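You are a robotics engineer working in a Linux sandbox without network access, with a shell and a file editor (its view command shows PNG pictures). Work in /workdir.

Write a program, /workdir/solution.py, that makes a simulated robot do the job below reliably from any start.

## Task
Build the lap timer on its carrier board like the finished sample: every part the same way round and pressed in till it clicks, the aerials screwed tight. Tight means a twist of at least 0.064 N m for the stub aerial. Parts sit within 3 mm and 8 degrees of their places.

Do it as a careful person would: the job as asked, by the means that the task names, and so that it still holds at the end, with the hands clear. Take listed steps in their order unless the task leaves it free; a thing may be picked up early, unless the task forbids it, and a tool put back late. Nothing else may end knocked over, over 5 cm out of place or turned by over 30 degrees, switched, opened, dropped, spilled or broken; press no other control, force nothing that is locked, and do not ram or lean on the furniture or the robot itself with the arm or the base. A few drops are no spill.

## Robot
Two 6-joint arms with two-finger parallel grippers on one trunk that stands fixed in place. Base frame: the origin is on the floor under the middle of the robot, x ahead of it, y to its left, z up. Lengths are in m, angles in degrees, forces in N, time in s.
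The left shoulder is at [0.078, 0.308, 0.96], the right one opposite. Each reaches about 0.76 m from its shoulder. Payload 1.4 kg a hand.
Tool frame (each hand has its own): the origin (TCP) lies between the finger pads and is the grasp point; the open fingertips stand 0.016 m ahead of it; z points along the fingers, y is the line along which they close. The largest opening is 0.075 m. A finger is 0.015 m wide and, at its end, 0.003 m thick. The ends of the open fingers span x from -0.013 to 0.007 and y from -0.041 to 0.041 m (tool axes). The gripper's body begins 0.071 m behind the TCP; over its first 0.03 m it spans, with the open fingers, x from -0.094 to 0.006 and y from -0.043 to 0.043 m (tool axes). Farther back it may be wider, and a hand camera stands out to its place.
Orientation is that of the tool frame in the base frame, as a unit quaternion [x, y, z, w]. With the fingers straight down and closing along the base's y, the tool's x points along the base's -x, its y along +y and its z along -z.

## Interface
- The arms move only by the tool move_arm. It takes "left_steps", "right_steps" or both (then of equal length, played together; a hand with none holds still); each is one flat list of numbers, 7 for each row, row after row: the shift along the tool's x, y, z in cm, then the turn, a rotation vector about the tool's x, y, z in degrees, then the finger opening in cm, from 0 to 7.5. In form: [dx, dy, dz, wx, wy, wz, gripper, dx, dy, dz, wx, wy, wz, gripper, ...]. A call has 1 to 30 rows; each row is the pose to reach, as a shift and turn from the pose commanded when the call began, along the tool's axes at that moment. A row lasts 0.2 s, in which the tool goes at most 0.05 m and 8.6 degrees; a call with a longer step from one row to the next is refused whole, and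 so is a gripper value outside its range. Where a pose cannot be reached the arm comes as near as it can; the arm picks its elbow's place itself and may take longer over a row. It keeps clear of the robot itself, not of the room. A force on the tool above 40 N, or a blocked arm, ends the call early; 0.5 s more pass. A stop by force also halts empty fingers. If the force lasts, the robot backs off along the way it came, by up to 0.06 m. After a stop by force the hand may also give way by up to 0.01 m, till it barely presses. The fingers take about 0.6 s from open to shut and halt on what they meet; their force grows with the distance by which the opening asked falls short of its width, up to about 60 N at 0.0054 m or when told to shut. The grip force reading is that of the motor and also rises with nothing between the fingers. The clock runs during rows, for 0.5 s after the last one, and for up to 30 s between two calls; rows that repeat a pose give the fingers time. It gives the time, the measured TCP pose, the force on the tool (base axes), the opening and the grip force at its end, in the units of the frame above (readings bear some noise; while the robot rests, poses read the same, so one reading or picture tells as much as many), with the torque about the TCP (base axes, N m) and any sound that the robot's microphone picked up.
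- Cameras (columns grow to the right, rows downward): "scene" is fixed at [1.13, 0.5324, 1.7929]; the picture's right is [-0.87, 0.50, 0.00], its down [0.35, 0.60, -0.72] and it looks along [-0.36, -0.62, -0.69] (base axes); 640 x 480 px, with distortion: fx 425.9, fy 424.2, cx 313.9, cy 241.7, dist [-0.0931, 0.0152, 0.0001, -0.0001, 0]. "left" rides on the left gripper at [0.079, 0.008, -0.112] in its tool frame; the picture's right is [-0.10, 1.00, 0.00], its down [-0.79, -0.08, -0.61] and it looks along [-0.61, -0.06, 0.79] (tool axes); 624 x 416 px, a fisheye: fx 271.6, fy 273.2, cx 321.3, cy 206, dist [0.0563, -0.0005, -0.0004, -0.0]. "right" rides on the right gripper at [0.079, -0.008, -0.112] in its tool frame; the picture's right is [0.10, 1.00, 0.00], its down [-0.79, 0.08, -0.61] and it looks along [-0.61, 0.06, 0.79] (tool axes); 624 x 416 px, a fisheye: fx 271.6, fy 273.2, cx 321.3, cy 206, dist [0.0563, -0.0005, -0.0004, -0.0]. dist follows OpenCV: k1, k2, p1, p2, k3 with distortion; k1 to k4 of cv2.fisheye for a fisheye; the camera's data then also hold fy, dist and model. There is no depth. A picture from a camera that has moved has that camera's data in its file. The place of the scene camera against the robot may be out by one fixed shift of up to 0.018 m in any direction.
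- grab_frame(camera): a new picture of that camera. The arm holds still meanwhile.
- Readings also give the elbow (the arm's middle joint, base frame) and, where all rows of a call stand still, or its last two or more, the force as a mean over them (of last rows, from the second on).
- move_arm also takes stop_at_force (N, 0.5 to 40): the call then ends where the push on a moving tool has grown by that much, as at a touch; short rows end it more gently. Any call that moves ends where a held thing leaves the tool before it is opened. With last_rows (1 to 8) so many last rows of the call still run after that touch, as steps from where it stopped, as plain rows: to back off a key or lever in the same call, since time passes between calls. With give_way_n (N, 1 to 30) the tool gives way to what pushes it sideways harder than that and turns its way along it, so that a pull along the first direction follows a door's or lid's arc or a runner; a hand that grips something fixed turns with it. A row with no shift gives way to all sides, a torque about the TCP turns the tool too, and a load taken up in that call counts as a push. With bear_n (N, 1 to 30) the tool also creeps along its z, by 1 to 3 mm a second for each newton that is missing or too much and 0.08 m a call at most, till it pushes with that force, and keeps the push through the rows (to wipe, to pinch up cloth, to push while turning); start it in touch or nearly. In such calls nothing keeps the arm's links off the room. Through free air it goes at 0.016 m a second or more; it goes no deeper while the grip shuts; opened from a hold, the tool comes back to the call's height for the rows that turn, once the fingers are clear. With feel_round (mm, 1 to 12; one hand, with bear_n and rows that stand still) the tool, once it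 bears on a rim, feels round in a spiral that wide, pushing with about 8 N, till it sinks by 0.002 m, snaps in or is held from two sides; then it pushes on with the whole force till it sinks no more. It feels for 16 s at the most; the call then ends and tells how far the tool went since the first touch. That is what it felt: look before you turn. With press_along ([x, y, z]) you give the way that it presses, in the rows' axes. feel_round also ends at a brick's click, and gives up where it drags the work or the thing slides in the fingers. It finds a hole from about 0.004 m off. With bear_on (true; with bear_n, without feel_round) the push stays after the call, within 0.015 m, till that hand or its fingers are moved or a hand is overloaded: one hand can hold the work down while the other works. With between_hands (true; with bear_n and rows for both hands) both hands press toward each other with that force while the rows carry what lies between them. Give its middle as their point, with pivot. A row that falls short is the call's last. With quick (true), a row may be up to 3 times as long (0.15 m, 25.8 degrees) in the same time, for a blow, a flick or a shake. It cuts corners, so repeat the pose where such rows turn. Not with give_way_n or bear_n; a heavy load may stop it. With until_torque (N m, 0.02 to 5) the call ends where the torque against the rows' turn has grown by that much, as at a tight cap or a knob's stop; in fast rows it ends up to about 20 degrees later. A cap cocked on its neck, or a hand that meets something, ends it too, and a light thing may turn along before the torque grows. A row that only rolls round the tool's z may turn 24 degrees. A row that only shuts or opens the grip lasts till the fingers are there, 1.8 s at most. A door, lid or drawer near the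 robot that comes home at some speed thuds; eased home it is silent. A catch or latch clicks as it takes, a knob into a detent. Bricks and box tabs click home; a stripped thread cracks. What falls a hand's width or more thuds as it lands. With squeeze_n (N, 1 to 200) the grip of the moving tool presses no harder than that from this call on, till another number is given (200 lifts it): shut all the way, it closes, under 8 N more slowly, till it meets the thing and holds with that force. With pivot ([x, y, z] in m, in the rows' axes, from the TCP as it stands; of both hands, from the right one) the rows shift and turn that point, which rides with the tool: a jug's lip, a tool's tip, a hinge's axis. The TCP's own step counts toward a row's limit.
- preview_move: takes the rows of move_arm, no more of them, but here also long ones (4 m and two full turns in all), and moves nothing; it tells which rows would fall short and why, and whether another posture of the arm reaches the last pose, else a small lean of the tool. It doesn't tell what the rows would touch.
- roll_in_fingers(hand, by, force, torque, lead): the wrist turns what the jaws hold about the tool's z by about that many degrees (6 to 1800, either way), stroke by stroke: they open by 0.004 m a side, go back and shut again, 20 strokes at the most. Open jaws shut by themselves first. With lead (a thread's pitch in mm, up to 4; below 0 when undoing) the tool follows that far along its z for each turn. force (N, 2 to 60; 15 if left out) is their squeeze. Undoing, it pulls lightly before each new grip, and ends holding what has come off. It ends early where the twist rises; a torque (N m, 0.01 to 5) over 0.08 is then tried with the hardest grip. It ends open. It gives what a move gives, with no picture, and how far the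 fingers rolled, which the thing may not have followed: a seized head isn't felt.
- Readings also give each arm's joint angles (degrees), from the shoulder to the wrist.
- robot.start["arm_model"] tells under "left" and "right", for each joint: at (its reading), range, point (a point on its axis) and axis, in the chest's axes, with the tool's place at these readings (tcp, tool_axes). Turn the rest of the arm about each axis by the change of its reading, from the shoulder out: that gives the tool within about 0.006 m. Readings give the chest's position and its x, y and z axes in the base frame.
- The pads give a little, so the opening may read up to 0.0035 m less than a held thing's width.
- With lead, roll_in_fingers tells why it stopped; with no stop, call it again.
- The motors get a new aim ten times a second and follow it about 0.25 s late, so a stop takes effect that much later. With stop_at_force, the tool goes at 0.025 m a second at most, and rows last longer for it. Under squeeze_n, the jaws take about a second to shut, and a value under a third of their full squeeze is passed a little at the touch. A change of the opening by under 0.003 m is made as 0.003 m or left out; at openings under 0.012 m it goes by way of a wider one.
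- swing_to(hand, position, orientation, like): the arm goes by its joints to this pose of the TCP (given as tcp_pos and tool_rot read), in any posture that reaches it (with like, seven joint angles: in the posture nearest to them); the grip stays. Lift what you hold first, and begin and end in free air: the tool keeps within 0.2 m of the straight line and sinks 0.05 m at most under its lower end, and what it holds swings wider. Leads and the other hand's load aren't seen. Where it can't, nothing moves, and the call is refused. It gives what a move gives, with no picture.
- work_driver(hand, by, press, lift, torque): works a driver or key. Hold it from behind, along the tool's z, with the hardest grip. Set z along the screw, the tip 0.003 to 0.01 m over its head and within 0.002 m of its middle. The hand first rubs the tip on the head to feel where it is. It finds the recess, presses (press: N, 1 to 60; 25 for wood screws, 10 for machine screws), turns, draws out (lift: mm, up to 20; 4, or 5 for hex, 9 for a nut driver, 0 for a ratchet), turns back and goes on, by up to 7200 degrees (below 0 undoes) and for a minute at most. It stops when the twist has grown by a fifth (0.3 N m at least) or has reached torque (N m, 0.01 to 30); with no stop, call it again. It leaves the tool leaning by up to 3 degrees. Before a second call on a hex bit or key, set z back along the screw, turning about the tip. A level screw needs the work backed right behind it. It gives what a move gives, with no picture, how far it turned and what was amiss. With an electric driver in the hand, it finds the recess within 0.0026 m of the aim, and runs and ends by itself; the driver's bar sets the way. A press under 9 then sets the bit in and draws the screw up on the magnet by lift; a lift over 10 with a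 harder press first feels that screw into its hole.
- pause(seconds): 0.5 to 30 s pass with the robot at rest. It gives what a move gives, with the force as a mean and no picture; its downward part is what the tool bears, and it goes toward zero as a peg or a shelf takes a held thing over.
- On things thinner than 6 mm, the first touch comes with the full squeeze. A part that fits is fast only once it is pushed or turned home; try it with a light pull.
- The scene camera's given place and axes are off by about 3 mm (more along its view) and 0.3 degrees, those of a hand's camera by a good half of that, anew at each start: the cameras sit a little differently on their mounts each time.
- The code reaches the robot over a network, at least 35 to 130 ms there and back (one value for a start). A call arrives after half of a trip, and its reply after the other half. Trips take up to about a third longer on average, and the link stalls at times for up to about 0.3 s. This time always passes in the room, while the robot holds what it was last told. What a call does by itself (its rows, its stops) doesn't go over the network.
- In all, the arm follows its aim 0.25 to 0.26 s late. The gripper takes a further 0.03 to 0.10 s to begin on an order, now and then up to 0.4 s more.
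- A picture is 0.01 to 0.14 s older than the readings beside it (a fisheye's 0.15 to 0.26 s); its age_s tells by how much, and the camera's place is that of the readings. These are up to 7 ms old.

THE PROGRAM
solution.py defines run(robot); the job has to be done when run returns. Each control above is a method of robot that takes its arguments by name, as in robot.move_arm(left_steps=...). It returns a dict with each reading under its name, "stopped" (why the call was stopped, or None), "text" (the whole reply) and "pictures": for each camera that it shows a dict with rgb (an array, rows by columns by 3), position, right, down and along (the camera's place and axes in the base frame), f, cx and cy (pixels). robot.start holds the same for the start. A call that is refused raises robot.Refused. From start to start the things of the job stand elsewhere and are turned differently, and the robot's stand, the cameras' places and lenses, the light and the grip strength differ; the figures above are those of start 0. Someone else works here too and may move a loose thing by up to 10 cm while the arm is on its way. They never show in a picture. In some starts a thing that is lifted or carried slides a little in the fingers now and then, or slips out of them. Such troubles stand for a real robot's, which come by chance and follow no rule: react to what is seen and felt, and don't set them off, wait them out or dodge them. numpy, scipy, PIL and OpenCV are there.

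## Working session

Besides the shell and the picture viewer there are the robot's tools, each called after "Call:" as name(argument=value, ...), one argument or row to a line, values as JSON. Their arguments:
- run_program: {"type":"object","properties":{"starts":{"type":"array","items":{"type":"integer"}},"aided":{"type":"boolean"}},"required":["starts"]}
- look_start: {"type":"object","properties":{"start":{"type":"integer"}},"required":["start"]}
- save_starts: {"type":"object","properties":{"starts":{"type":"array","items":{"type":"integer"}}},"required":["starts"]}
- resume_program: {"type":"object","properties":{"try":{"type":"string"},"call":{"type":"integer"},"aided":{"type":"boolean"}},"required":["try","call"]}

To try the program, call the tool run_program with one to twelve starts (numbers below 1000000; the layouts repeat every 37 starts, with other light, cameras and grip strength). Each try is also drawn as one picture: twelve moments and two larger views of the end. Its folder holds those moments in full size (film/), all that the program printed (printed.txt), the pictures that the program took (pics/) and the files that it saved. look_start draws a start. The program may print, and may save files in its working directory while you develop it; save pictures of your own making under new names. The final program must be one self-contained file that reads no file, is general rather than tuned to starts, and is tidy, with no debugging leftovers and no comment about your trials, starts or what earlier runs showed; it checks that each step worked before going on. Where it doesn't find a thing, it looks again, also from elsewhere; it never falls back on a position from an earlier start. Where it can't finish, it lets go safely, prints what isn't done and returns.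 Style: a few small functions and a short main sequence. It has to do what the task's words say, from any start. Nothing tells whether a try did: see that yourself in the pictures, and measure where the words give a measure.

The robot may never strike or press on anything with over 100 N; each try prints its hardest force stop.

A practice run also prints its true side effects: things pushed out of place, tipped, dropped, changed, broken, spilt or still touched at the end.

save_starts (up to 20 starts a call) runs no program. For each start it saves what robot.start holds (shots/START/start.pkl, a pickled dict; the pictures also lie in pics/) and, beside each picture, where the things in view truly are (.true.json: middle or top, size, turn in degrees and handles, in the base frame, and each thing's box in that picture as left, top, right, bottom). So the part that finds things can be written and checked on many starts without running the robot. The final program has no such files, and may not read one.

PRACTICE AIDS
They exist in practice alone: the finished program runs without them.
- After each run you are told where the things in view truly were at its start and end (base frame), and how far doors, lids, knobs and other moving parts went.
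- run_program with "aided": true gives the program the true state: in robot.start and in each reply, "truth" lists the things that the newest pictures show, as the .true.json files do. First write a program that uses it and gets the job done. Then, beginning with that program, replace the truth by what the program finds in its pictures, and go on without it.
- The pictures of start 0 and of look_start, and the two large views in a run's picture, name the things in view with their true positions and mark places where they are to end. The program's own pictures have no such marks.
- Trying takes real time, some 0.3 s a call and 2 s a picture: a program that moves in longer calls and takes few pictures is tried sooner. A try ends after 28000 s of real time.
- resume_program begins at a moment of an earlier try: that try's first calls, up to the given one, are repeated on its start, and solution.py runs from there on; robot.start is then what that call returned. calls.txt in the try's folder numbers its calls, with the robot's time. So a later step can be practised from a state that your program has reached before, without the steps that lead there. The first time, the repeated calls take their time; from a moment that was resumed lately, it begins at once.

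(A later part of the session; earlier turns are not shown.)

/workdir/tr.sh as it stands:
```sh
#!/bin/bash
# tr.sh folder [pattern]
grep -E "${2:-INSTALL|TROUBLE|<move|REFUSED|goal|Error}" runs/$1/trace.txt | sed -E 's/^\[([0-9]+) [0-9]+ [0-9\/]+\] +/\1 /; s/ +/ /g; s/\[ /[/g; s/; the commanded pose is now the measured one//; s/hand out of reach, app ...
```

```bash
cd /workdir; cat src/f_plan.py src/g_bench.py
```

```text
# ---------------------------------------------------------------- planning how to take and put a part

PLAY = 9       # how much wider than a part the jaws open
REGRASP = 7    # the cost of setting a part down and taking it anew
BLOCKED = 30   # the cost of having to clear another part away


@dataclass
class Grasp:
    """The hand's pose in a part's frame, the part's width between the jaws and what speaks against it; or arrays."""
    pose: np.ndarray
    width: np.ndarray
    cost: np.ndarray


def grasps(kind):
    ways = []
    for depth in (2.5, 4, 6.5):
        pads = at(z=depth - FINGER[0, 0])
        for spin in range(0, 360 // kind.symmetry, 15 if kind.round else 90):
            ways += [(turn('z', spin) @ pointing((0, 0, hold), 0, angle) @ pads, kind.size[1 - spin // 90 % 2], 5 / depth)
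                     for hold in kind.holds for angle in range(-180, 180, 5)]
        if kind in (CELL, AERIAL):
            ways += [(at(z=kind.size[2] / 2) @ turn('x', way) @ pads, kind.size[2], 3 + 5 / depth) for way in (90, -90)]
    return Grasp(*map(np.array, zip(*ways)))


def hand_points(hands, width):
    """Points on hands that open and shut round this width, lowered by a margin that grows toward the wrist."""
    shut = hull_points(width)
    points = np.r_[hull_points(width + PLAY), shut[shut[:, 2] > 0]].astype(F32)
    placed = points @ np.swapaxes(hands[:, :3, :3], 1, 2).astype(F32) + origin(hands)[:, None].astype(F32)
    placed[..., 2] -= np.interp(-points[:, 2], [-13, 40, 95], [.3, 2, 5])
    return placed


class Terrain:
    """What is in a hand's way: fixed things forbid a pose, loose ones and a narrow miss make it dearer."""

    def __init__(self, fixed, loose):
        self.heights = height_map([solid for part in loose for solid in part.solids], fixed)
        self.layers = np.dstack([grow(fixed, 2)] + [grow(self.heights, margin) for margin in (2, 4, 7, 11)])

    def cost(self, hands, width):
        points = hand_points(hands, width)
        depths = (height_at(self.layers, points) - points[..., 2:]).max(1)
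        return np.where(depths[:, 0] > 0, np.inf, (depths[:, 1:] / 1.5).clip(0, 1) @ [BLOCKED, 4, 1.5, .5])

    def free_spots(self, radius, reserved):
        """The roomiest level spot near the front in each stretch of the bench."""
        heights = self.heights
        uneven = (grow(heights, 1) + grow(-heights, 1) > .5) | (heights < BENCH - 1) | (heights > 3) | reserved
        room = cv2.distanceTransform(np.uint8(~uneven), cv2.DIST_L2, 5) - radius
        x, y = np.indices(MAP_SIZE) + MAP_START[:, None, None]
        merit = np.where((room > 4) & (x < 30) & ((x < -75) | (abs(y) > 115)), room.clip(0, 22) - x / 8, -np.inf)
        spots = []
        for middle in range(-420, 300, 85):
            stretch = np.s_[:, middle - 35 - MAP_START[1]:middle + 35 - MAP_START[1]]
            best = np.unravel_index(merit[stretch].argmax(), merit[stretch].shape)
            if merit[stretch][best] > -np.inf:
                spots.append([array[stretch][best] for array in (x, y, heights)])
        return spots


class Planner:
    """Finds the cheapest way for a part to its seat, by way of free spots on the bench if need be.

    Without a seat the way ends on any free spot.
    """

    def __init__(self, bench, kind, seat, without=None, reserved=False):
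        self.bench, self.kind, self.seat, self.reserved = bench, kind, seat, reserved
        self.arms, self.grasps = bench.rig.arms, grasps(kind)
        self.twins = turn('z', np.arange(kind.symmetry) * 360 / kind.symmetry)
        fixed, loose = bench.fixed_heights(), [part for part in bench.loose if part is not without]
        self.terrain = Terrain(fixed, loose)
        self.direct = np.full((len(self.arms), len(self.grasps.cost)), np.inf)
        if seat is not None:
            seated = moved(seat, kind.solids)
            own_bay = grow(height_map(seated), 6) > -100
            self.at_seat = Terrain(np.where(own_bay, F32(corners(seated)[:, 2].min() + kind.floor), fixed), loose)
            self.direct = np.array([self.seating(arm, self.grasps).min(0) for arm in self.arms])

    def costs(self, arm, poses, grasp, terrain, lean=.65):
        """What holding the part costs, by its pose, by its turns that look alike and by the grasp."""
        twins = poses[:, None] @ self.twins
        upward = np.einsum('pti,gij->jptg', twins[..., 2, :3].astype(F32), grasp.pose[:, :3, :3].astype(F32))
        place = np.array(np.nonzero((abs(upward[1]) < lean) & (upward[2] < -.1) & (upward[0] < .7)))
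        hands = twins[place[0], place[1]] @ grasp.pose[place[2]]
        slack = arm.slack(hands)
        place, hands, slack = place[:, slack > 1], hands[slack > 1], slack[slack > 1]
        pitched, leant = hands[:, 2, 0] ** 2, hands[:, 2, 1] ** 2
        cost = 3 * pitched + 20 * (pitched - .6).clip(0) + 12 * leant + 4 * (1 - slack / 14).clip(0) ** 2
        for width in np.unique(grasp.width):
            these = np.flatnonzero(grasp.width[place[2]] == width)
            for chunk in np.array_split(these, len(these) // 3000 + 1):
                cost[chunk] += terrain.cost(hands[chunk], width)
        for failed in self.bench.failures:
            cost += 5 * np.exp(-(((hands - failed)[:, :3] / [.6, .6, .6, 25]) ** 2).sum((1, 2)))
        table = np.full(upward.shape[1:], np.inf, F32)
        table[tuple(place)] = cost
        return table

    def seating(self, arm, grasp):
        by_the_ends = abs(grasp.pose[:, 2, 1]) > .5
        costs = self.costs(arm, self.seat[None], grasp, self.at_seat)[0] + np.where(by_the_ends, np.inf, 0)
        if self.kind is AERIAL:  # the hand needs room to turn it clockwise
            worst = np.maximum.accumulate([np.roll(costs, turns, 0) for turns in range(9)])
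            costs = worst[2] + 1.5 * (worst[3:] > costs + 6).sum(0)
        return costs

    @cached_property
    def stages(self):
        """The poses in which the part may be set down, what the way on from each costs, and that for each grasp."""
        kind, poses, risks = self.kind, [], []
        for spot in self.terrain.free_spots(max(kind.size) / 2 + 4, self.reserved):
            for rest in rests(kind):
                if rest[2, 2] > -.5 and not (kind is CELL and rest[2, 2] > .5):
                    yaws = range(0, 360 // (kind.symmetry if rest[2, 2] > .5 else 1), 30)
                    poses += [at(*spot) @ turn('z', yaw) @ rest for yaw in yaws]
                    risks += [0 if np.allclose(rest, rests(kind)[0]) or kind is FUSE else 5] * len(yaws)
        poses = np.array(poses).reshape(-1, 4, 4)
        holding = np.array([self.costs(arm, poses, self.grasps, self.terrain, .1).min(1) for arm in self.arms])
        onward, by_grasp = np.add(risks, REGRASP), self.direct
        for _ in range(3):
            if self.seat is not None:
                onward = np.add(risks, REGRASP) + (holding + (by_grasp + self.grasps.cost)[:, None]).min((0, 2))
            by_grasp = np.minimum(self.direct, (holding + onward[:, None]).min(1, initial=np.inf))
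        return poses, onward, by_grasp

    def first_step(self, part):
        """The cost of the whole way, the arm that takes the part, and its grasp."""
        taking = np.array([self.costs(arm, part.pose[None], self.grasps, self.terrain)[0] for arm in self.arms])
        totals = taking + self.grasps.cost + self.direct[:, None]
        if totals.min() > self.direct.min() + REGRASP + 4 or self.seat is None:
            totals = taking + self.grasps.cost + self.stages[2][:, None]
        arm, twin, index = np.unravel_index(totals.argmin(), totals.shape)
        grasp = Grasp(self.twins[twin] @ self.grasps.pose[index], self.grasps.width[index], totals.min())
        return self.arms[arm], grasp

    def goal(self, arm, grasp, may_seat=True):
        """Where the held part is to go next, and whether that is its seat."""
        grasp = Grasp(grasp.pose[None], np.array([grasp.width]), 0)
        seating = self.seating(arm, grasp)[:, 0] if may_seat and self.seat is not None else np.array([np.inf])
        if seating.min() > self.direct.min() + REGRASP + 4 or seating.min() == np.inf:
            poses, onward, _ = self.stages
            staging = self.costs(arm, poses, grasp, self.terrain, .2)[..., 0] + np.minimum(onward, 200)[:, None]
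            if staging.min(initial=np.inf) < seating.min():
                pose, twin = np.unravel_index(staging.argmin(), staging.shape)
                return poses[pose] @ self.twins[twin], False
        if seating.min() == np.inf:
            raise Trouble('there is no place for the %s as it is held' % self.kind.name)
        return self.seat @ self.twins[seating.argmin()], True


# ---------------------------------------------------------------- keeping track of the bench

RIGHT_STATIONS = ((-10, -170), (-90, -90), (-90, -230), (-90, -370), (-70, -510))
LEFT_STATIONS = ((-110, 30), (-90, 160), (-80, 280), (10, 230))
ANGLES = (((0, 20, -20), -10), ((40, 25), 10), ((-40, -25), 10), ((0, 20, -20), 22))


class Bench:
    """What the robot knows of the loose parts, the fitted ones and all that stands about."""

    def __init__(self, rig):
        self.rig, self.loose, self.fitted = rig, [], []
        self.tray, self.carrier = TRAY, np.eye(4)  # fitted parts' poses are given on the carrier
        self.failures = []  # hand poses with which a step went wrong
        self.furniture = height_map([TABLE, MAT, *FIXTURES])

    def board(self):
        return CARRIER + [solid for part in self.fitted for solid in part.solids]

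    def fixed_heights(self):
        return height_map(self.tray + moved(self.carrier, self.board()), self.furniture)

    def update_skyline(self):
        heights = height_map([solid for part in self.loose for solid in part.solids], self.fixed_heights())
        self.rig.skyline = cv2.dilate(heights.clip(22), np.ones((51, 51))) + 20

    def look(self, arm, held=()):
        """A picture, placed by the carrier where that is near. Follows the carrier if it has slid."""
        view = arm.look()
        read, others = view.camera, [(part.kind.solids, inv(self.carrier) @ part.pose) for part in held]
        distance = norm((origin(view.tool) - origin(self.carrier))[:2] / [1.3, 1])
        for reaches in ((16,), (45, 12))[:int(distance < 180) + int(distance < 110)]:
            view.camera = inv(self.carrier) @ read
            view.information = register(view, self.board(), others, reaches)
            if view.information is not None:
                x, y, _, _, _, yaw = gap(np.eye(4), read @ inv(view.camera))
                slid = gap(self.carrier, at(x, y) @ turn('z', yaw))
                if distance < 110 and norm(slid * [1, 1, 0, 0, 0, 2]) > 8:
                    self.carrier = at(x, y) @ turn('z', yaw)
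                view.camera = self.carrier @ view.camera
                return view
        view.camera = read
        return view

    def look_at(self, arm, point, distance, angle=0):
        self.rig.use(arm)
        arm.opening = 75
        arm.travel(arm.viewpoint(point, distance, *ANGLES[angle % len(ANGLES)]))
        return self.look(arm)

    def scan(self, view, centre, radius):
        """Renews the loose parts round a point from a picture."""
        kinds = [kind for kind in KINDS if sum(part.kind is kind for part in self.fitted) < len(kind.seats)]
        found = Scan(view, self.tray, moved(self.carrier, self.board())).parts(kinds, centre, radius)
        found = [part for part in found if view.shows(part.solids)]
        self.loose = found + [old for old in self.loose if all(norm(old.middle - new.middle) > 13 for new in found)
                              and not (norm((old.middle - centre)[:2]) < radius - 12 and view.shows(old.solids))]
        self.update_skyline()

    def survey(self, arm, angle=0):
        """Looks over the arm's half of the bench."""
        points = [np.array([x, y, 0.]) for x, y in (LEFT_STATIONS if arm.side > 0 else RIGHT_STATIONS)]
        views = [self.look_at(arm, point, 250, angle) for point in points]
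        for view in views * (angle == 0):
            if view.information is None:
                view.information = register(view, SAMPLE, doubt=10)
            if view.information is not None:
                self.rig.learn(arm, view, view.information)
        if arm.side > 0:
            self.tray = moved(at(*np.median([tray_shift(view) for view in views[1:]], 0)), TRAY)
        for view, point in zip(views, points):
            self.scan(view, point, 125)

    def locate(self, view, part, guess, prior, reach=10):
        """Fits a part to a picture near its last pose. Gives how well it matches, and the pose."""
        near = [(other.kind.solids, other.pose) for other in self.loose
                if other is not part and norm(other.middle - part.middle) < 70]
        things = [(self.board(), self.carrier), *near]
        scenery = things + [([TABLE, MAT, *self.tray], np.eye(4))]
        start = likeness(view, part.kind.solids, part.pose, scenery, reach)[1]
        pose = align(view, part.kind.solids, start, guess, prior, things)[0]
        return likeness(view, part.kind.solids, pose, scenery)[0], pose
```

```bash
cd /workdir; for s in 1 2; do echo == $s; grep -E "INSTALL|TURN|STROKE|TROUBLE|<move| T | ON |HOOKED|Error" runs/025_start$s/trace.txt | sed -E 's/^\[([0-9]+) [0-9]+ [0-9\/]+\] +/\1 /; s/ +/ /g; s/\[ /[/g; s/dq \[[^]]*\] //' | cut -c1-170; done
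```

```text
== 1
40 INSTALL stub aerial [58. 27. 5.9]
69 ON [0.7 0.2 4.1 3.7 -7.3 0.1] raw [1.3 0.4 4.2 4. -7.8 0.2] slip [0.9 -0.3 0.1 -0.1 0.1 0.3] m0.90 want z5.1
73 HOOKED [1.8 0.9] [0. 0.] [0.9 0.6 0.3 0.3 -0.7 0.1]
74 ON [1.1 0.5 2.3 0.4 -1.2 0.3] raw [0.9 0.4 2.3 0.4 -1.1 0.3] slip [0.8 -0.1 0.1 -0.2 0. 0.3] m0.92 want z54.9
74 T ([0.559, 0.026, 0.804], -163.0, 0)
74 STROKE -120.0 squeeze 10
76 TURN 0 120.0 sq10 '' lag [-0.6 -0.2 2. -0.5 0.2 -0.4] F [0.1 -2. 2.2] Mz 0.068 w12.1 ([0.558, 0.026, 0.804], 77.0, 0)
81 TURN 1 240.0 sq10 '' lag [-0.5 0.8 1.9 -0.4 0.3 0. ] F [-10.2 2. 3.2] Mz 0.149 w12.2 ([0.558, 0.026, 0.803], -44.0, 0)
86 TURN 2 360.0 sq10 '' lag [-0.4 0.5 1.3 -0.5 0.2 -0.1] F [-12.5 1.3 1.4] Mz 0.214 w12.2 ([0.558, 0.026, 0.803], -164.0, 0)
91 TURN 3 480.0 sq10 '' lag [-0.3 0.8 0.1 -0.3 0.1 -0.2] F [-8.7 1.5 -0.1] Mz 0.164 w12.2 ([0.558, 0.026, 0.803], 76.0, 0)
93 T ([0.558, 0.026, 0.803], 76.0, 0)
97 TURN 4 600.0 sq10 '' lag [-0.2 0.6 -0.5 -0.4 0.5 -0.3] F [9.7 -1.6 0.8] Mz -0.076 w12.2 ([0.558, 0.026, 0.803], -43.0, 0)
102 TURN 5 720.0 sq10 '' lag [-0.1 0.4 0. -0.2 0.2 -0.2] F [-9.7 0.9 1. ] Mz 0.187 w12.2 ([0.558, 0.027, 0.802], -163.0, 0)
107 TURN 6 840.0 sq10 '' lag [-0.3 0.9 -0.6 -0.1 0.5 -0.2] F [-8.1 0.9 1. ] Mz 0.127 w12.2 ([0.558, 0.027, 0.802], 77.0, 0)
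112 TURN 7 960.0 sq10 '' lag [-0.3 0.1 2.6 -0.4 0.1 0. ] F [-8.1 1.5 -0.4] Mz 0.104 w12.1 ([0.558, 0.027, 0.802], -43.0, 0)
114 T ([0.558, 0.027, 0.802], -43.0, 0)
118 TURN 8 1080.0 sq10 '' lag [-0.1 0.3 -0.2 -0.4 0.5 -0.3] F [-2.3 -0.2 0.4] Mz 0.073 w12.2 ([0.558, 0.027, 0.802], -163.0, 0)
123 TURN 9 1200.0 sq10 '' lag [-0.2 0.5 -0.1 -0.5 0.2 -0. ] F [-10.7 2.4 1.7] Mz 0.126 w12.2 ([0.558, 0.026, 0.802], 76.0, 0)
128 TURN 10 1320.0 sq10 '' lag [-0.2 1.6 -0.5 -0.3 0.2 -0.2] F [3.5 -1.2 0.7] Mz 0.059 w12.2 ([0.558, 0.027, 0.801], -43.0, 0)
133 TURN 11 1440.0 sq10 '' lag [-0.5 -0.2 1.8 -0.4 0.1 -0.4] F [-10.3 -0.2 -0.1] Mz 0.279 w12.3 ([0.558, 0.027, 0.801], -154.0, 0)
135 T ([0.558, 0.027, 0.801], -154.0, 0)
139 TURN 12 1560.0 sq10 '' lag [-0.2 -2.7 1.9 -0.8 -0.1 -0.7] F [-12.5 1.7 1.6] Mz 0.335 w12.2 ([0.558, 0.026, 0.801], -161.0, 0)
145 TURN 13 1680.0 sq10 '' lag [0.3 0.6 0.8 -0.5 -0.2 -0.2] F [-13.3 2.5 1.2] Mz 0.149 w12.2 ([0.558, 0.026, 0.801], -161.0, 0)
151 TURN 14 1800.0 sq15 '' lag [-0.1 0.6 -0.1 -0.5 0.1 -0.4] F [-10.2 0.7 1.3] Mz 0.260 w12.2 ([0.558, 0.026, 0.801], -161.0, 0)
157 TURN 15 1920.0 sq15 '' lag [-0. -1.6 2.2 -0.6 -0. -0.8] F [-7.3 0.1 0.8] Mz 0.158 w12.1 ([0.558, 0.027, 0.801], -161.0, 0)
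159 T ([0.558, 0.027, 0.801], -161.0, 0)
163 TURN 16 2040.0 sq22 '' lag [0.4 1.3 0.4 -0.5 -0.2 -0.2] F [-13. 2.1 0.2] Mz 0.317 w11.9 ([0.558, 0.027, 0.801], -161.0, 0)
169 TURN 17 2160.0 sq22 '' lag [-0.6 3.5 -0.6 0.1 0.1 -0.2] F [0.4 -0.3 -1.4] Mz 0.077 w12.0 ([0.558, 0.026, 0.801], -161.0, 0)
175 TURN 18 2280.0 sq34 '' lag [-0.5 0.7 -0.3 -0.4 -0.2 -0.7] F [-11.2 2. 1.7] Mz 0.350 w11.8 ([0.558, 0.026, 0.801], -161.0, 0)
181 TURN 19 2400.0 sq34 '' lag [-0.2 -0.6 0. -0.8 -0.4 -0.5] F [-2. -0.1 0.7] Mz 0.292 w11.8 ([0.558, 0.026, 0.801], -161.0, 0)
183 T ([0.558, 0.026, 0.801], -161.0, 0)
187 TURN 20 2520.0 sq51 '' lag [-0.9 0.7 -0.5 -0.5 -0.4 -0.7] F [-12.8 2.7 1.4] Mz 0.556 w11.6 ([0.558, 0.026, 0.801], -161.0, 0)
== 2
40 INSTALL stub aerial [58. 27. 5.9]
62 <move_arm> {'right hand out of reach, approached as far as the arm can': "row 9 (row 9: the arm would meet the robot's body; short by 0.003 m and 0.0 degrees)"}
72 ON [3.5 -1. 4.8 7.5 -2. -0.1] raw [3.7 -0.7 4.8 7.3 -2.1 -0.1] slip [0.2 -0.1 -0.6 -0.1 -0.1 0.2] m0.88 want z5.1
76 HOOKED [0.4 2. ] [0. 0.] [-0.3 -2.5 0.9 -0.1 0. -0. ]
77 ON [0.3 0.3 2.4 -0. -0.3 0.6] raw [0.4 0.7 2.3 -0.2 -0.4 0.6] slip [-0.1 -0.1 -0.9 -0.2 -0.3 0.3] m0.89 want z54.9
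77 T ([0.509, -0.025, 0.804], -30.0, 0)
77 STROKE -120.0 squeeze 14
79 TURN 0 120.0 sq14 '' lag [-0.9 1.7 1.4 -0.3 -0.4 0.3] F [-4.7 -9.6 3.9] Mz 0.122 w12.2 ([0.509, -0.026, 0.804], -150.0, 0)
84 TURN 1 240.0 sq14 '' lag [-3.4 4. -1.1 0.2 0.1 0.4] F [-4.1 -9.7 3.9] Mz 0.134 w12.2 ([0.509, -0.025, 0.803], 90.0, 0)
89 TURN 2 360.0 sq14 '' lag [-4.3 5.1 -1.6 0.3 0.4 0.4] F [-5.5 -10.9 1.9] Mz 0.124 w12.2 ([0.509, -0.025, 0.803], -30.0, 0)
94 TURN 3 480.0 sq14 '' lag [-3.7 4.5 -2.4 0.3 0.3 0.3] F [1. -2.3 0.5] Mz -0.021 w12.2 ([0.509, -0.025, 0.803], -150.0, 0)
96 T ([0.509, -0.025, 0.803], -150.0, 0)
100 TURN 4 600.0 sq14 '' lag [-3.3 4.5 -1.6 0.3 0.3 0.3] F [-5.8 -10.6 1.6] Mz 0.167 w12.2 ([0.509, -0.025, 0.803], 90.0, 0)
105 TURN 5 720.0 sq14 '' lag [-3.9 4.3 -2.1 0.2 0. 0.2] F [7.1 9.8 1.2] Mz -0.164 w12.2 ([0.509, -0.025, 0.802], -30.0, 0)
110 TURN 6 840.0 sq14 '' lag [-3.8 4.6 -1. 0.4 0.3 0.6] F [-6.1 -11.2 1.5] Mz 0.116 w12.2 ([0.508, -0.025, 0.802], -150.0, 0)
115 TURN 7 960.0 sq14 '' lag [-4.2 4.6 -2. 0.5 0.3 0.2] F [6.6 5.9 0.9] Mz -0.065 w12.2 ([0.508, -0.025, 0.802], 91.0, 0)
117 T ([0.508, -0.025, 0.802], 91.0, 0)
121 TURN 8 1080.0 sq14 '' lag [-3.7 4.6 -1.6 0.5 0.2 0.3] F [-5.6 -9.1 1.3] Mz 0.102 w12.2 ([0.508, -0.025, 0.802], -29.0, 0)
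126 TURN 9 1200.0 sq14 '' lag [-3.3 4.8 -0.9 0.5 0.1 0.3] F [-7.2 -12.5 1.6] Mz 0.114 w12.2 ([0.508, -0.025, 0.802], -149.0, 0)
131 TURN 10 1320.0 sq14 '' lag [-3.8 5.1 0.6 0.3 -0.1 0.5] F [-8.3 -12.7 1.4] Mz 0.122 w12.2 ([0.508, -0.025, 0.801], 90.0, 0)
136 TURN 11 1440.0 sq14 '' lag [-3.1 5. -0.3 0.3 0.1 0.1] F [-5.1 -9.6 0.2] Mz 0.166 w12.2 ([0.508, -0.025, 0.801], -22.0, 0)
138 T ([0.508, -0.025, 0.801], -22.0, 0)
142 TURN 12 1560.0 sq14 '' lag [-0.9 2.6 -0.8 0.5 -0.3 -0.1] F [-7.4 -10.5 1.9] Mz 0.253 w12.2 ([0.508, -0.025, 0.801], -31.0, 0)
148 TURN 13 1680.0 sq14 '' lag [-1.6 3.4 -0.1 0.2 -0.1 0.1] F [-6.3 -10.6 2.1] Mz 0.205 w12.2 ([0.508, -0.025, 0.801], -31.0, 0)
154 TURN 14 1800.0 sq21 '' lag [-1. 2.6 -0.6 0.5 -0.7 -0.2] F [-4.5 -8.5 1.1] Mz 0.155 w11.9 ([0.508, -0.025, 0.801], -31.0, 0)
160 TURN 15 1920.0 sq21 '' lag [-0.8 2.7 0.5 0.3 -0.6 -0.1] F [-6. -10.2 1.1] Mz 0.302 w11.9 ([0.508, -0.025, 0.801], -31.0, 0)
162 T ([0.508, -0.025, 0.801], -31.0, 0)
166 TURN 16 2040.0 sq32 '' lag [-2.1 3.6 -0.3 0.5 -0.6 -0. ] F [-5.2 -10.3 1.6] Mz 0.269 w11.9 ([0.508, -0.025, 0.801], -31.0, 0)
172 TURN 17 2160.0 sq32 '' lag [-6.1 8.2 -1.4 0.9 0. 0.1] F [-3.3 -6.8 -0.1] Mz 0.289 w11.5 ([0.507, -0.026, 0.801], -31.0, 0)
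178 TURN 18 2280.0 sq47 '' lag [-5.8 9. -0.3 0.8 -0.5 0.4] F [-5. -11.9 0.2] Mz 0.359 w11.5 ([0.507, -0.027, 0.801], -31.0, 0)
184 TURN 19 2400.0 sq47 '' lag [-0.6 5.7 0. 0.5 -0.8 0. ] F [-5.2 -10.4 2.1] Mz 0.315 w11.5 ([0.507, -0.028, 0.801], -32.0, 0)
186 T ([0.507, -0.028, 0.801], -32.0, 0)
190 TURN 20 2520.0 sq71 '' lag [-5. 9.4 -1.1 0.9 -0.4 0.4] F [-4.9 -12.1 1.4] Mz 0.498 w11.5 ([0.507, -0.028, 0.801], -32.0, 0)
```

```bash
cd /workdir; for s in 1 2 4; do echo == $s; grep -E "TURN|STROKE" runs/025_start$s/trace.txt | sed -E 's/^\[([0-9]+) ([0-9]+)\.?[0-9]* [0-9\/]+\] +/\2 /; s/ +/ /g; s/\[ /[/g; s/lag \[[^]]*\] //; s/F \[[^]]*\] //; s/\(\[.*\], (-?[0-9.]+), [0-9]+\)/\1/' | cut -c1-110 | awk 'NR==1 || NR>9'; done; cat runs/025_start1/printed.txt | tail -5; ls runs/025_start1
```

```text
== 1
143 STROKE -120.0 squeeze 10
248 TURN 8 1080.0 sq10 '' dq [-1.8 9.8 -8.2 13.9 -0.7 -3.5] Mz 0.073 w12.2 -163.0
259 TURN 9 1200.0 sq10 '' dq [-1.9 3.8 4.2 1.7 0.2 -0.3] Mz 0.126 w12.2 76.0
271 TURN 10 1320.0 sq10 '' dq [-2.6 6.4 -1.1 9.4 0.8 -5.2] Mz 0.059 w12.2 -43.0
284 TURN 11 1440.0 sq10 '' dq [-0.9 4.3 -1.9 10.3 0.3 -5.1] Mz 0.279 w12.3 -154.0
297 TURN 12 1560.0 sq10 '' dq [0.6 5.8 -3. 6.2 -3.3 -4.8] Mz 0.335 w12.2 -161.0
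309 TURN 13 1680.0 sq10 '' dq [-2.2 2.4 5.3 0.7 -0.2 -3.5] Mz 0.149 w12.2 -161.0
321 TURN 14 1800.0 sq15 '' dq [-2.3 5.8 0.4 6.2 -1.6 -5.1] Mz 0.260 w12.2 -161.0
334 TURN 15 1920.0 sq15 '' dq [-0.3 8.2 -9.6 14.9 -2.9 -8.7] Mz 0.158 w12.1 -161.0
346 TURN 16 2040.0 sq22 '' dq [-2.9 2.6 5.9 0.7 -0.5 -4.5] Mz 0.317 w11.9 -161.0
358 TURN 17 2160.0 sq22 '' dq [-3.5 3. 4.3 9.1 3.9 -8.4] Mz 0.077 w12.0 -161.0
371 TURN 18 2280.0 sq34 '' dq [-1.7 4.4 2.7 6.2 0. -9.8] Mz 0.350 w11.8 -161.0
383 TURN 19 2400.0 sq34 '' dq [-1.3 2. 9.1 -4. -2.6 -6. ] Mz 0.292 w11.8 -161.0
395 TURN 20 2520.0 sq51 '' dq [-2. 1.3 10.2 -0.7 -1.1 -9.5] Mz 0.556 w11.6 -161.0
== 2
143 STROKE -120.0 squeeze 14
238 TURN 8 1080.0 sq14 '' dq [5.3 2.7 5. -1.5 -11.3 4. ] Mz 0.102 w12.2 -29.0
249 TURN 9 1200.0 sq14 '' dq [5.4 3.3 2.7 -0.3 -10.4 3.8] Mz 0.114 w12.2 -149.0
260 TURN 10 1320.0 sq14 '' dq [6.7 0.3 5.9 -1.7 -8.1 2.2] Mz 0.122 w12.2 90.0
271 TURN 11 1440.0 sq14 '' dq [5.7 8.6 -8.8 10.4 -9.2 8. ] Mz 0.166 w12.2 -22.0
283 TURN 12 1560.0 sq14 '' dq [2.5 3.1 4. -3.2 -7.7 5. ] Mz 0.253 w12.2 -31.0
295 TURN 13 1680.0 sq14 '' dq [3.8 6.3 -3.7 4.2 -6.9 4.9] Mz 0.205 w12.2 -31.0
307 TURN 14 1800.0 sq21 '' dq [3.4 0.8 9.2 -6.6 -4.6 9. ] Mz 0.155 w11.9 -31.0
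319 TURN 15 1920.0 sq21 '' dq [3.4 1.5 5.4 -3.7 -4.3 6. ] Mz 0.302 w11.9 -31.0
331 TURN 16 2040.0 sq32 '' dq [4.7 0.5 8.7 -5.1 -5.7 7.8] Mz 0.269 w11.9 -31.0
342 TURN 17 2160.0 sq32 '' dq [9.7 4.3 0.7 4.5 -12.9 13.6] Mz 0.289 w11.5 -31.0
354 TURN 18 2280.0 sq47 '' dq [11.3 0.1 8.3 -3.6 -8.6 11.4] Mz 0.359 w11.5 -31.0
365 TURN 19 2400.0 sq47 '' dq [5.7 6.9 -4.1 -0.4 -4.1 8. ] Mz 0.315 w11.5 -32.0
376 TURN 20 2520.0 sq71 '' dq [10.6 3.9 2.1 -1.7 -10.1 10. ] Mz 0.498 w11.5 -32.0
== 4
169 STROKE -120.0 squeeze 7
270 TURN 8 1080.0 sq7 '' dq [-3.6 2.3 2.7 -0.4 2.5 1.3] Mz 0.041 w11.8 -163.0
281 TURN 9 1200.0 sq7 '' dq [-3.1 9.2 -10.4 13.7 5.2 -4. ] Mz 0.139 w12.0 78.0
293 TURN 10 1320.0 sq7 '' dq [-2.8 5.2 -2.5 4.4 5.4 1.3] Mz 0.162 w12.0 -42.0
304 TURN 11 1440.0 sq7 '' dq [-1.9 7.4 -5.2 7.6 6.2 -4.5] Mz 0.261 w11.8 -153.0
317 TURN 12 1560.0 sq7 '' dq [-2.2 7.9 -7.1 8. 4.1 -5.7] Mz 0.190 w12.0 -154.0
328 TURN 13 1680.0 sq7 '' dq [-1.7 5.8 -2.1 2.1 3. -1. ] Mz 0.189 w12.3 -157.0
340 TURN 14 1800.0 sq10 '' dq [-0.5 3.5 -0. -1.6 0.8 -1.2] Mz 0.312 w11.8 -158.0
352 TURN 15 1920.0 sq10 '' dq [-0.7 6. -1.2 -0.1 2.1 -2. ] Mz 0.264 w11.8 -159.0
364 TURN 16 2040.0 sq16 '' dq [-0.5 12.4 -13.9 12. 0.6 -7.8] Mz 0.182 w11.8 -159.0
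376 TURN 17 2160.0 sq16 '' dq [0.4 3.3 2.7 -3.7 3.8 -2.8] Mz 0.281 w11.8 -161.0
388 TURN 18 2280.0 sq24 '' dq [0.3 8.9 -7.4 5.6 3.4 -3.2] Mz 0.343 w11.5 -164.0
400 TURN 19 2400.0 sq24 '' dq [-1.1 10.6 -8.4 7.8 3.5 -6. ] Mz 0.202 w11.5 -164.0
411 TURN 20 2520.0 sq35 '' dq [-1.8 9.5 -6.9 7.8 4.9 -7.1] Mz 0.239 w11.5 -164.0
calls.txt
film
film.png
log.pkl
pics
printed.txt
solution.py
trace.txt
```

```bash
cd /workdir; for s in 0 7 9 6; do echo == $s; ./tr.sh 025_start$s "INSTALL|TROUBLE|<move|REFUSED|goal|Error|FORCE|CARRIER" 130 | sed -E 's/\[[-0-9. ]+\]//' | tr '\n' ';' | sed 's/;[0-9]* INSTALL/\nINSTALL/g'; echo; done
```

```text
== 0
40 INSTALL power module ;50 goal stage  p14 y30 l0 slack 59;64 goal SEAT  p15 y-0 l0 slack 15;78 <move_arm> {'heard': 'snap'};78 FORCE 16 True 
INSTALL display ;91 goal SEAT  p20 y-0 l1 slack 16;105 <move_arm> {'heard': 'snap'};105 FORCE 16 True 
INSTALL processor ;119 goal stage  p9 y-60 l-0 slack 29;134 goal stage  p25 y-90 l-0 slack 24;148 goal SEAT  p26 y-90 l-0 slack 15;162 <move_arm> {'heard': 'snap'};162 FORCE 16 True 
INSTALL logger ;176 goal SEAT  p20 y-0 l0 slack 10;190 <move_arm> {'heard': 'snap'};190 FORCE 16 True 
INSTALL cell ;204 goal SEAT  p0 y90 l-0 slack 8;211 <move_arm> {'heard': 'snap'};211 FORCE 11 True ;
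== 7
40 INSTALL power module ;50 goal SEAT  p29 y-0 l-0 slack 9;64 <move_arm> {'heard': 'snap'};64 FORCE 16 True 
INSTALL display ;78 goal stage  p0 y90 l-0 slack 30;92 goal SEAT  p39 y0 l-0 slack 14;106 <move_arm> {'stopped': 'stopped in row 4 (right hand): the arm was blocked', 'heard': 'snap'};107 FORCE 16 True 
INSTALL processor ;120 goal SEAT  p45 y0 l-0 slack 18;134 <move_arm> {'stopped': 'stopped in row 5 (right hand): the arm was blocked', 'heard': 'snap'};135 FORCE 16 True 
INSTALL logger ;149 goal SEAT  p25 y-0 l0 slack 11;163 <move_arm> {'heard': 'snap'};163 FORCE 16 True 
INSTALL cell ;176 goal stage  p10 y-120 l0 slack 19;190 goal SEAT  p9 y-90 l15 slack 15;197 <move_arm> {'heard': 'snap'};197 FORCE 11 True ;
== 9
40 INSTALL power module ;50 goal stage  p14 y-90 l-0 slack 26;64 goal SEAT  p4 y0 l0 slack 14;79 <move_arm> {'heard': 'snap'};79 FORCE 30 True 
INSTALL display ;92 goal SEAT  p16 y-0 l0 slack 17;106 <move_arm> {'heard': 'snap'};106 FORCE 21 True 
INSTALL processor ;120 goal SEAT  p1 y-90 l-0 slack 38;133 <move_arm> {'heard': 'snap'};133 FORCE 16 True 
INSTALL logger ;146 goal stage  p1 y30 l-0 slack 15;160 goal SEAT  p0 y-90 l0 slack 36;176 FORCE 34 False ;195 FORCE 34 False ;214 FORCE 34 False ;233 FORCE 34 False ;252 FORCE 34 False ;271 FORCE 34 False ;290 FORCE 34 False ;309 FORCE 34 False ;312 TROUBLE the logger did not click in;
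== 6
40 INSTALL power module ;49 goal SEAT  p15 y-0 l0 slack 12;65 <move_arm> {'stopped': 'stopped in row 5 (left hand): the arm was blocked'};66 FORCE 30 False ;82 <move_arm> {'heard': 'snap'};82 FORCE 11 True 
INSTALL display ;96 goal SEAT  p24 y0 l-0 slack 11;113 <move_arm> {'stopped': 'stopped in row 4 (right hand): the arm was blocked'};114 FORCE 34 False ;131 <move_arm> {'heard': 'snap'};131 FORCE 16 True 
INSTALL processor ;144 goal stage  p30 y90 l0 slack 36;159 goal stage  p1 y-90 l-0 slack 28;174 goal SEAT  p0 y-90 l0 slack 27;187 <move_arm> {'heard': 'snap'};187 FORCE 16 True 
INSTALL logger ;195 <move_arm> {'stopped': 'stopped in row 17 (right hand): the force on the tool passed its limit at 40 N (the readings are from ;197 TROUBLE the right arm was stopped on its way
INSTALL cell ;207 goal SEAT  p-0 y90 l-0 slack 18;214 <move_arm> {'heard': 'snap'};214 FORCE 11 True ;
```

```bash
cd /workdir; sed -n '/INSTALL logger/,/INSTALL cell/p' runs/025_start9/trace.txt | grep -E "INSTALL|take|goal| AT| ON|HOOKED|PUSH" | sed -E 's/^\[([0-9]+) [0-9]+ [0-9\/]+\] +/\1 /; s/ +/ /g; s/\[ /[/g; s/raw \[[^]]*\] //' | cut -c1-130 | head -34;  sed -n '/INSTALL logger/,/INSTALL cell/p' runs/025_start6/trace.txt | sed -E 's/^\[([0-9]+) [0-9]+ [0-9\/]+\] +/\1 /; s/ +/ /g; s/\[ /[/g' | cut -c1-400
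```

```text
137 INSTALL logger [-32. 4. 8.1]
139 take logger [-97.9 -73.1 -4.1] yaw 87 tilt 6 q0.76 left p0 y-3 l6 cost 1.4
146 taken w22.9 slip [0.9 -0.2 -0.2 0. -0.6 0.1]
146 goal stage [-103. -200. -5.6] p1 y30 l-0 slack 15
153 take logger [-100.8 -201.6 2.1] yaw 124 tilt 6 q0.66 left p5 y34 l-3 cost 1.3
160 taken w23.1 slip [0.1 0. 0.5 -0.1 -0.3 0.3]
160 goal SEAT [-32. 4. 8.1] p0 y-90 l0 slack 36
163 AT [2.6 0.7 12.3 -1.7 7.9 0.1] slip [0.4 -0. 0.7 0.1 -1.9 0.1] m0.43 
166 ON [2.6 1.6 8.6 -3.2 8.2 -0.3] slip [-0.4 -0. 2.5 0.1 -2.4 0.1] m0.40 want z8.7
170 HOOKED [1. 1.] [-0. -0.] [-0.1 -0.3 5.2 -0.2 0.3 -0.2]
171 ON [0.2 0. 5.8 0.8 0.4 -0.2] slip [-0.1 -0.2 2.7 0.1 -3.3 0.2] m0.43 want z56.8
177 PUSH False [0.8 0.3 6.6 0.5 -0.2 0.1]
182 AT [1.9 -0.9 13.4 6. 7.5 -0.1] slip [-0.2 -0.2 2.5 0.1 -4.8 0.2] m0.45 
185 ON [2.9 1.4 8.7 4.3 8.4 0.2] slip [-0.4 -0.2 3.1 0.2 -5.4 0.3] m0.38 want z8.7
189 HOOKED [1. -1.] [-0. -0.] [-1.1 3. 6.9 0.6 0.3 0.2]
190 ON [-1.5 3.3 7.6 1.5 0.5 -0.1] slip [-0.3 -0.1 3. 0.2 -6.1 0.3] m0.42 want z56.8
196 PUSH False [-0.6 2.1 7. 0.9 -0.2 0.2]
201 AT [-2.2 0.9 13.9 -4.6 -7.7 -0.3] slip [-0.3 -0.2 3. 0.4 -5.3 0. ] m0.63 
204 ON [-3.1 1.6 8.5 -4.2 -8.2 -0. ] slip [-0.8 -0.2 3.6 0.5 -4.9 -0.1] m0.72 want z8.6
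208 HOOKED [-1. 1.] [-0.2 -2. ] [-0.7 -0.4 6.6 0.3 -0.2 -0. ]
209 ON [-1. -1.4 7.2 1.8 -0.3 -0.4] slip [-0.4 -0.1 3.7 0.6 -6.2 -0.1] m0.53 want z56.8
215 PUSH False [-0.1 0. 7.8 0.3 -0.3 -0.1]
220 AT [-4.1 0.7 12.2 5.4 -8.2 -0.1] slip [-0.2 -0.2 3.7 0.8 -7.3 -0.2] m0.53 
223 ON [-2.1 -0.2 8.6 4.7 -8.3 -0.1] slip [-0. -0.1 3.8 0.9 -8. -0.2] m0.52 want z8.6
227 HOOKED [-1. -1.] [0.2 2. ] [-0.9 5. 6.7 1. -0.2 -0.1]
228 ON [-0.6 5.6 7.3 0.7 -0.4 -0.4] slip [-0.3 -0.2 3.6 0.9 -7.6 -0.3] m0.56 want z56.8
234 PUSH False [-0.4 3.7 7.9 1.1 -0.3 0.3]
239 AT [3.2 0.6 13.3 -4.9 7.6 0.1] slip [-0.6 -0. 3.5 1. -6.4 -0.4] m0.59 
242 ON [2.1 0.3 8.7 -5.3 8. 0. ] slip [-1.2 0. 3.3 1. -5.2 -0.4] m0.54 want z8.7
246 HOOKED [1. 1.] [-0. -0.] [-2.7 -0.5 6.3 -0.3 0.8 -0.2]
247 ON [-3.4 -2. 7.5 0.9 0.8 -0.7] slip [-0.5 -0. 3.8 1.1 -6.5 -0.6] m0.56 want z56.8
253 PUSH False [-1.8 -0.1 7.6 0.1 0.1 0.2]
258 AT [1.5 -1.1 13.5 6. 7.6 -0.4] slip [-0. 0.2 4. 1.3 -8.4 -0.7] m0.45 
261 ON [4.3 0.9 8.7 4.9 8. -0.2] slip [-0.2 0.2 4.5 1.3 -9.2 -0.8] m0.46 want z8.7
191 INSTALL logger [-32. 4. 8.1]
194 scan v52 [-1.1 -226. -5.1] ['logger [-0.2 -226.7 -5.1] yaw -47 tilt 0 q0.75']
194 take logger [-0.2 -226.7 -5.1] yaw -47 tilt 0 q0.75 right p-0 y-47 l0 cost inf
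195 <move_arm> {'stopped': 'stopped in row 17 (right hand): the force on the tool passed its limit at 40 N (the readings are from after the stop); the commanded pose is now the measured one'}
197 TROUBLE the right arm was stopped on its way
197 INSTALL cell [-14. 100.5 10.8]
```

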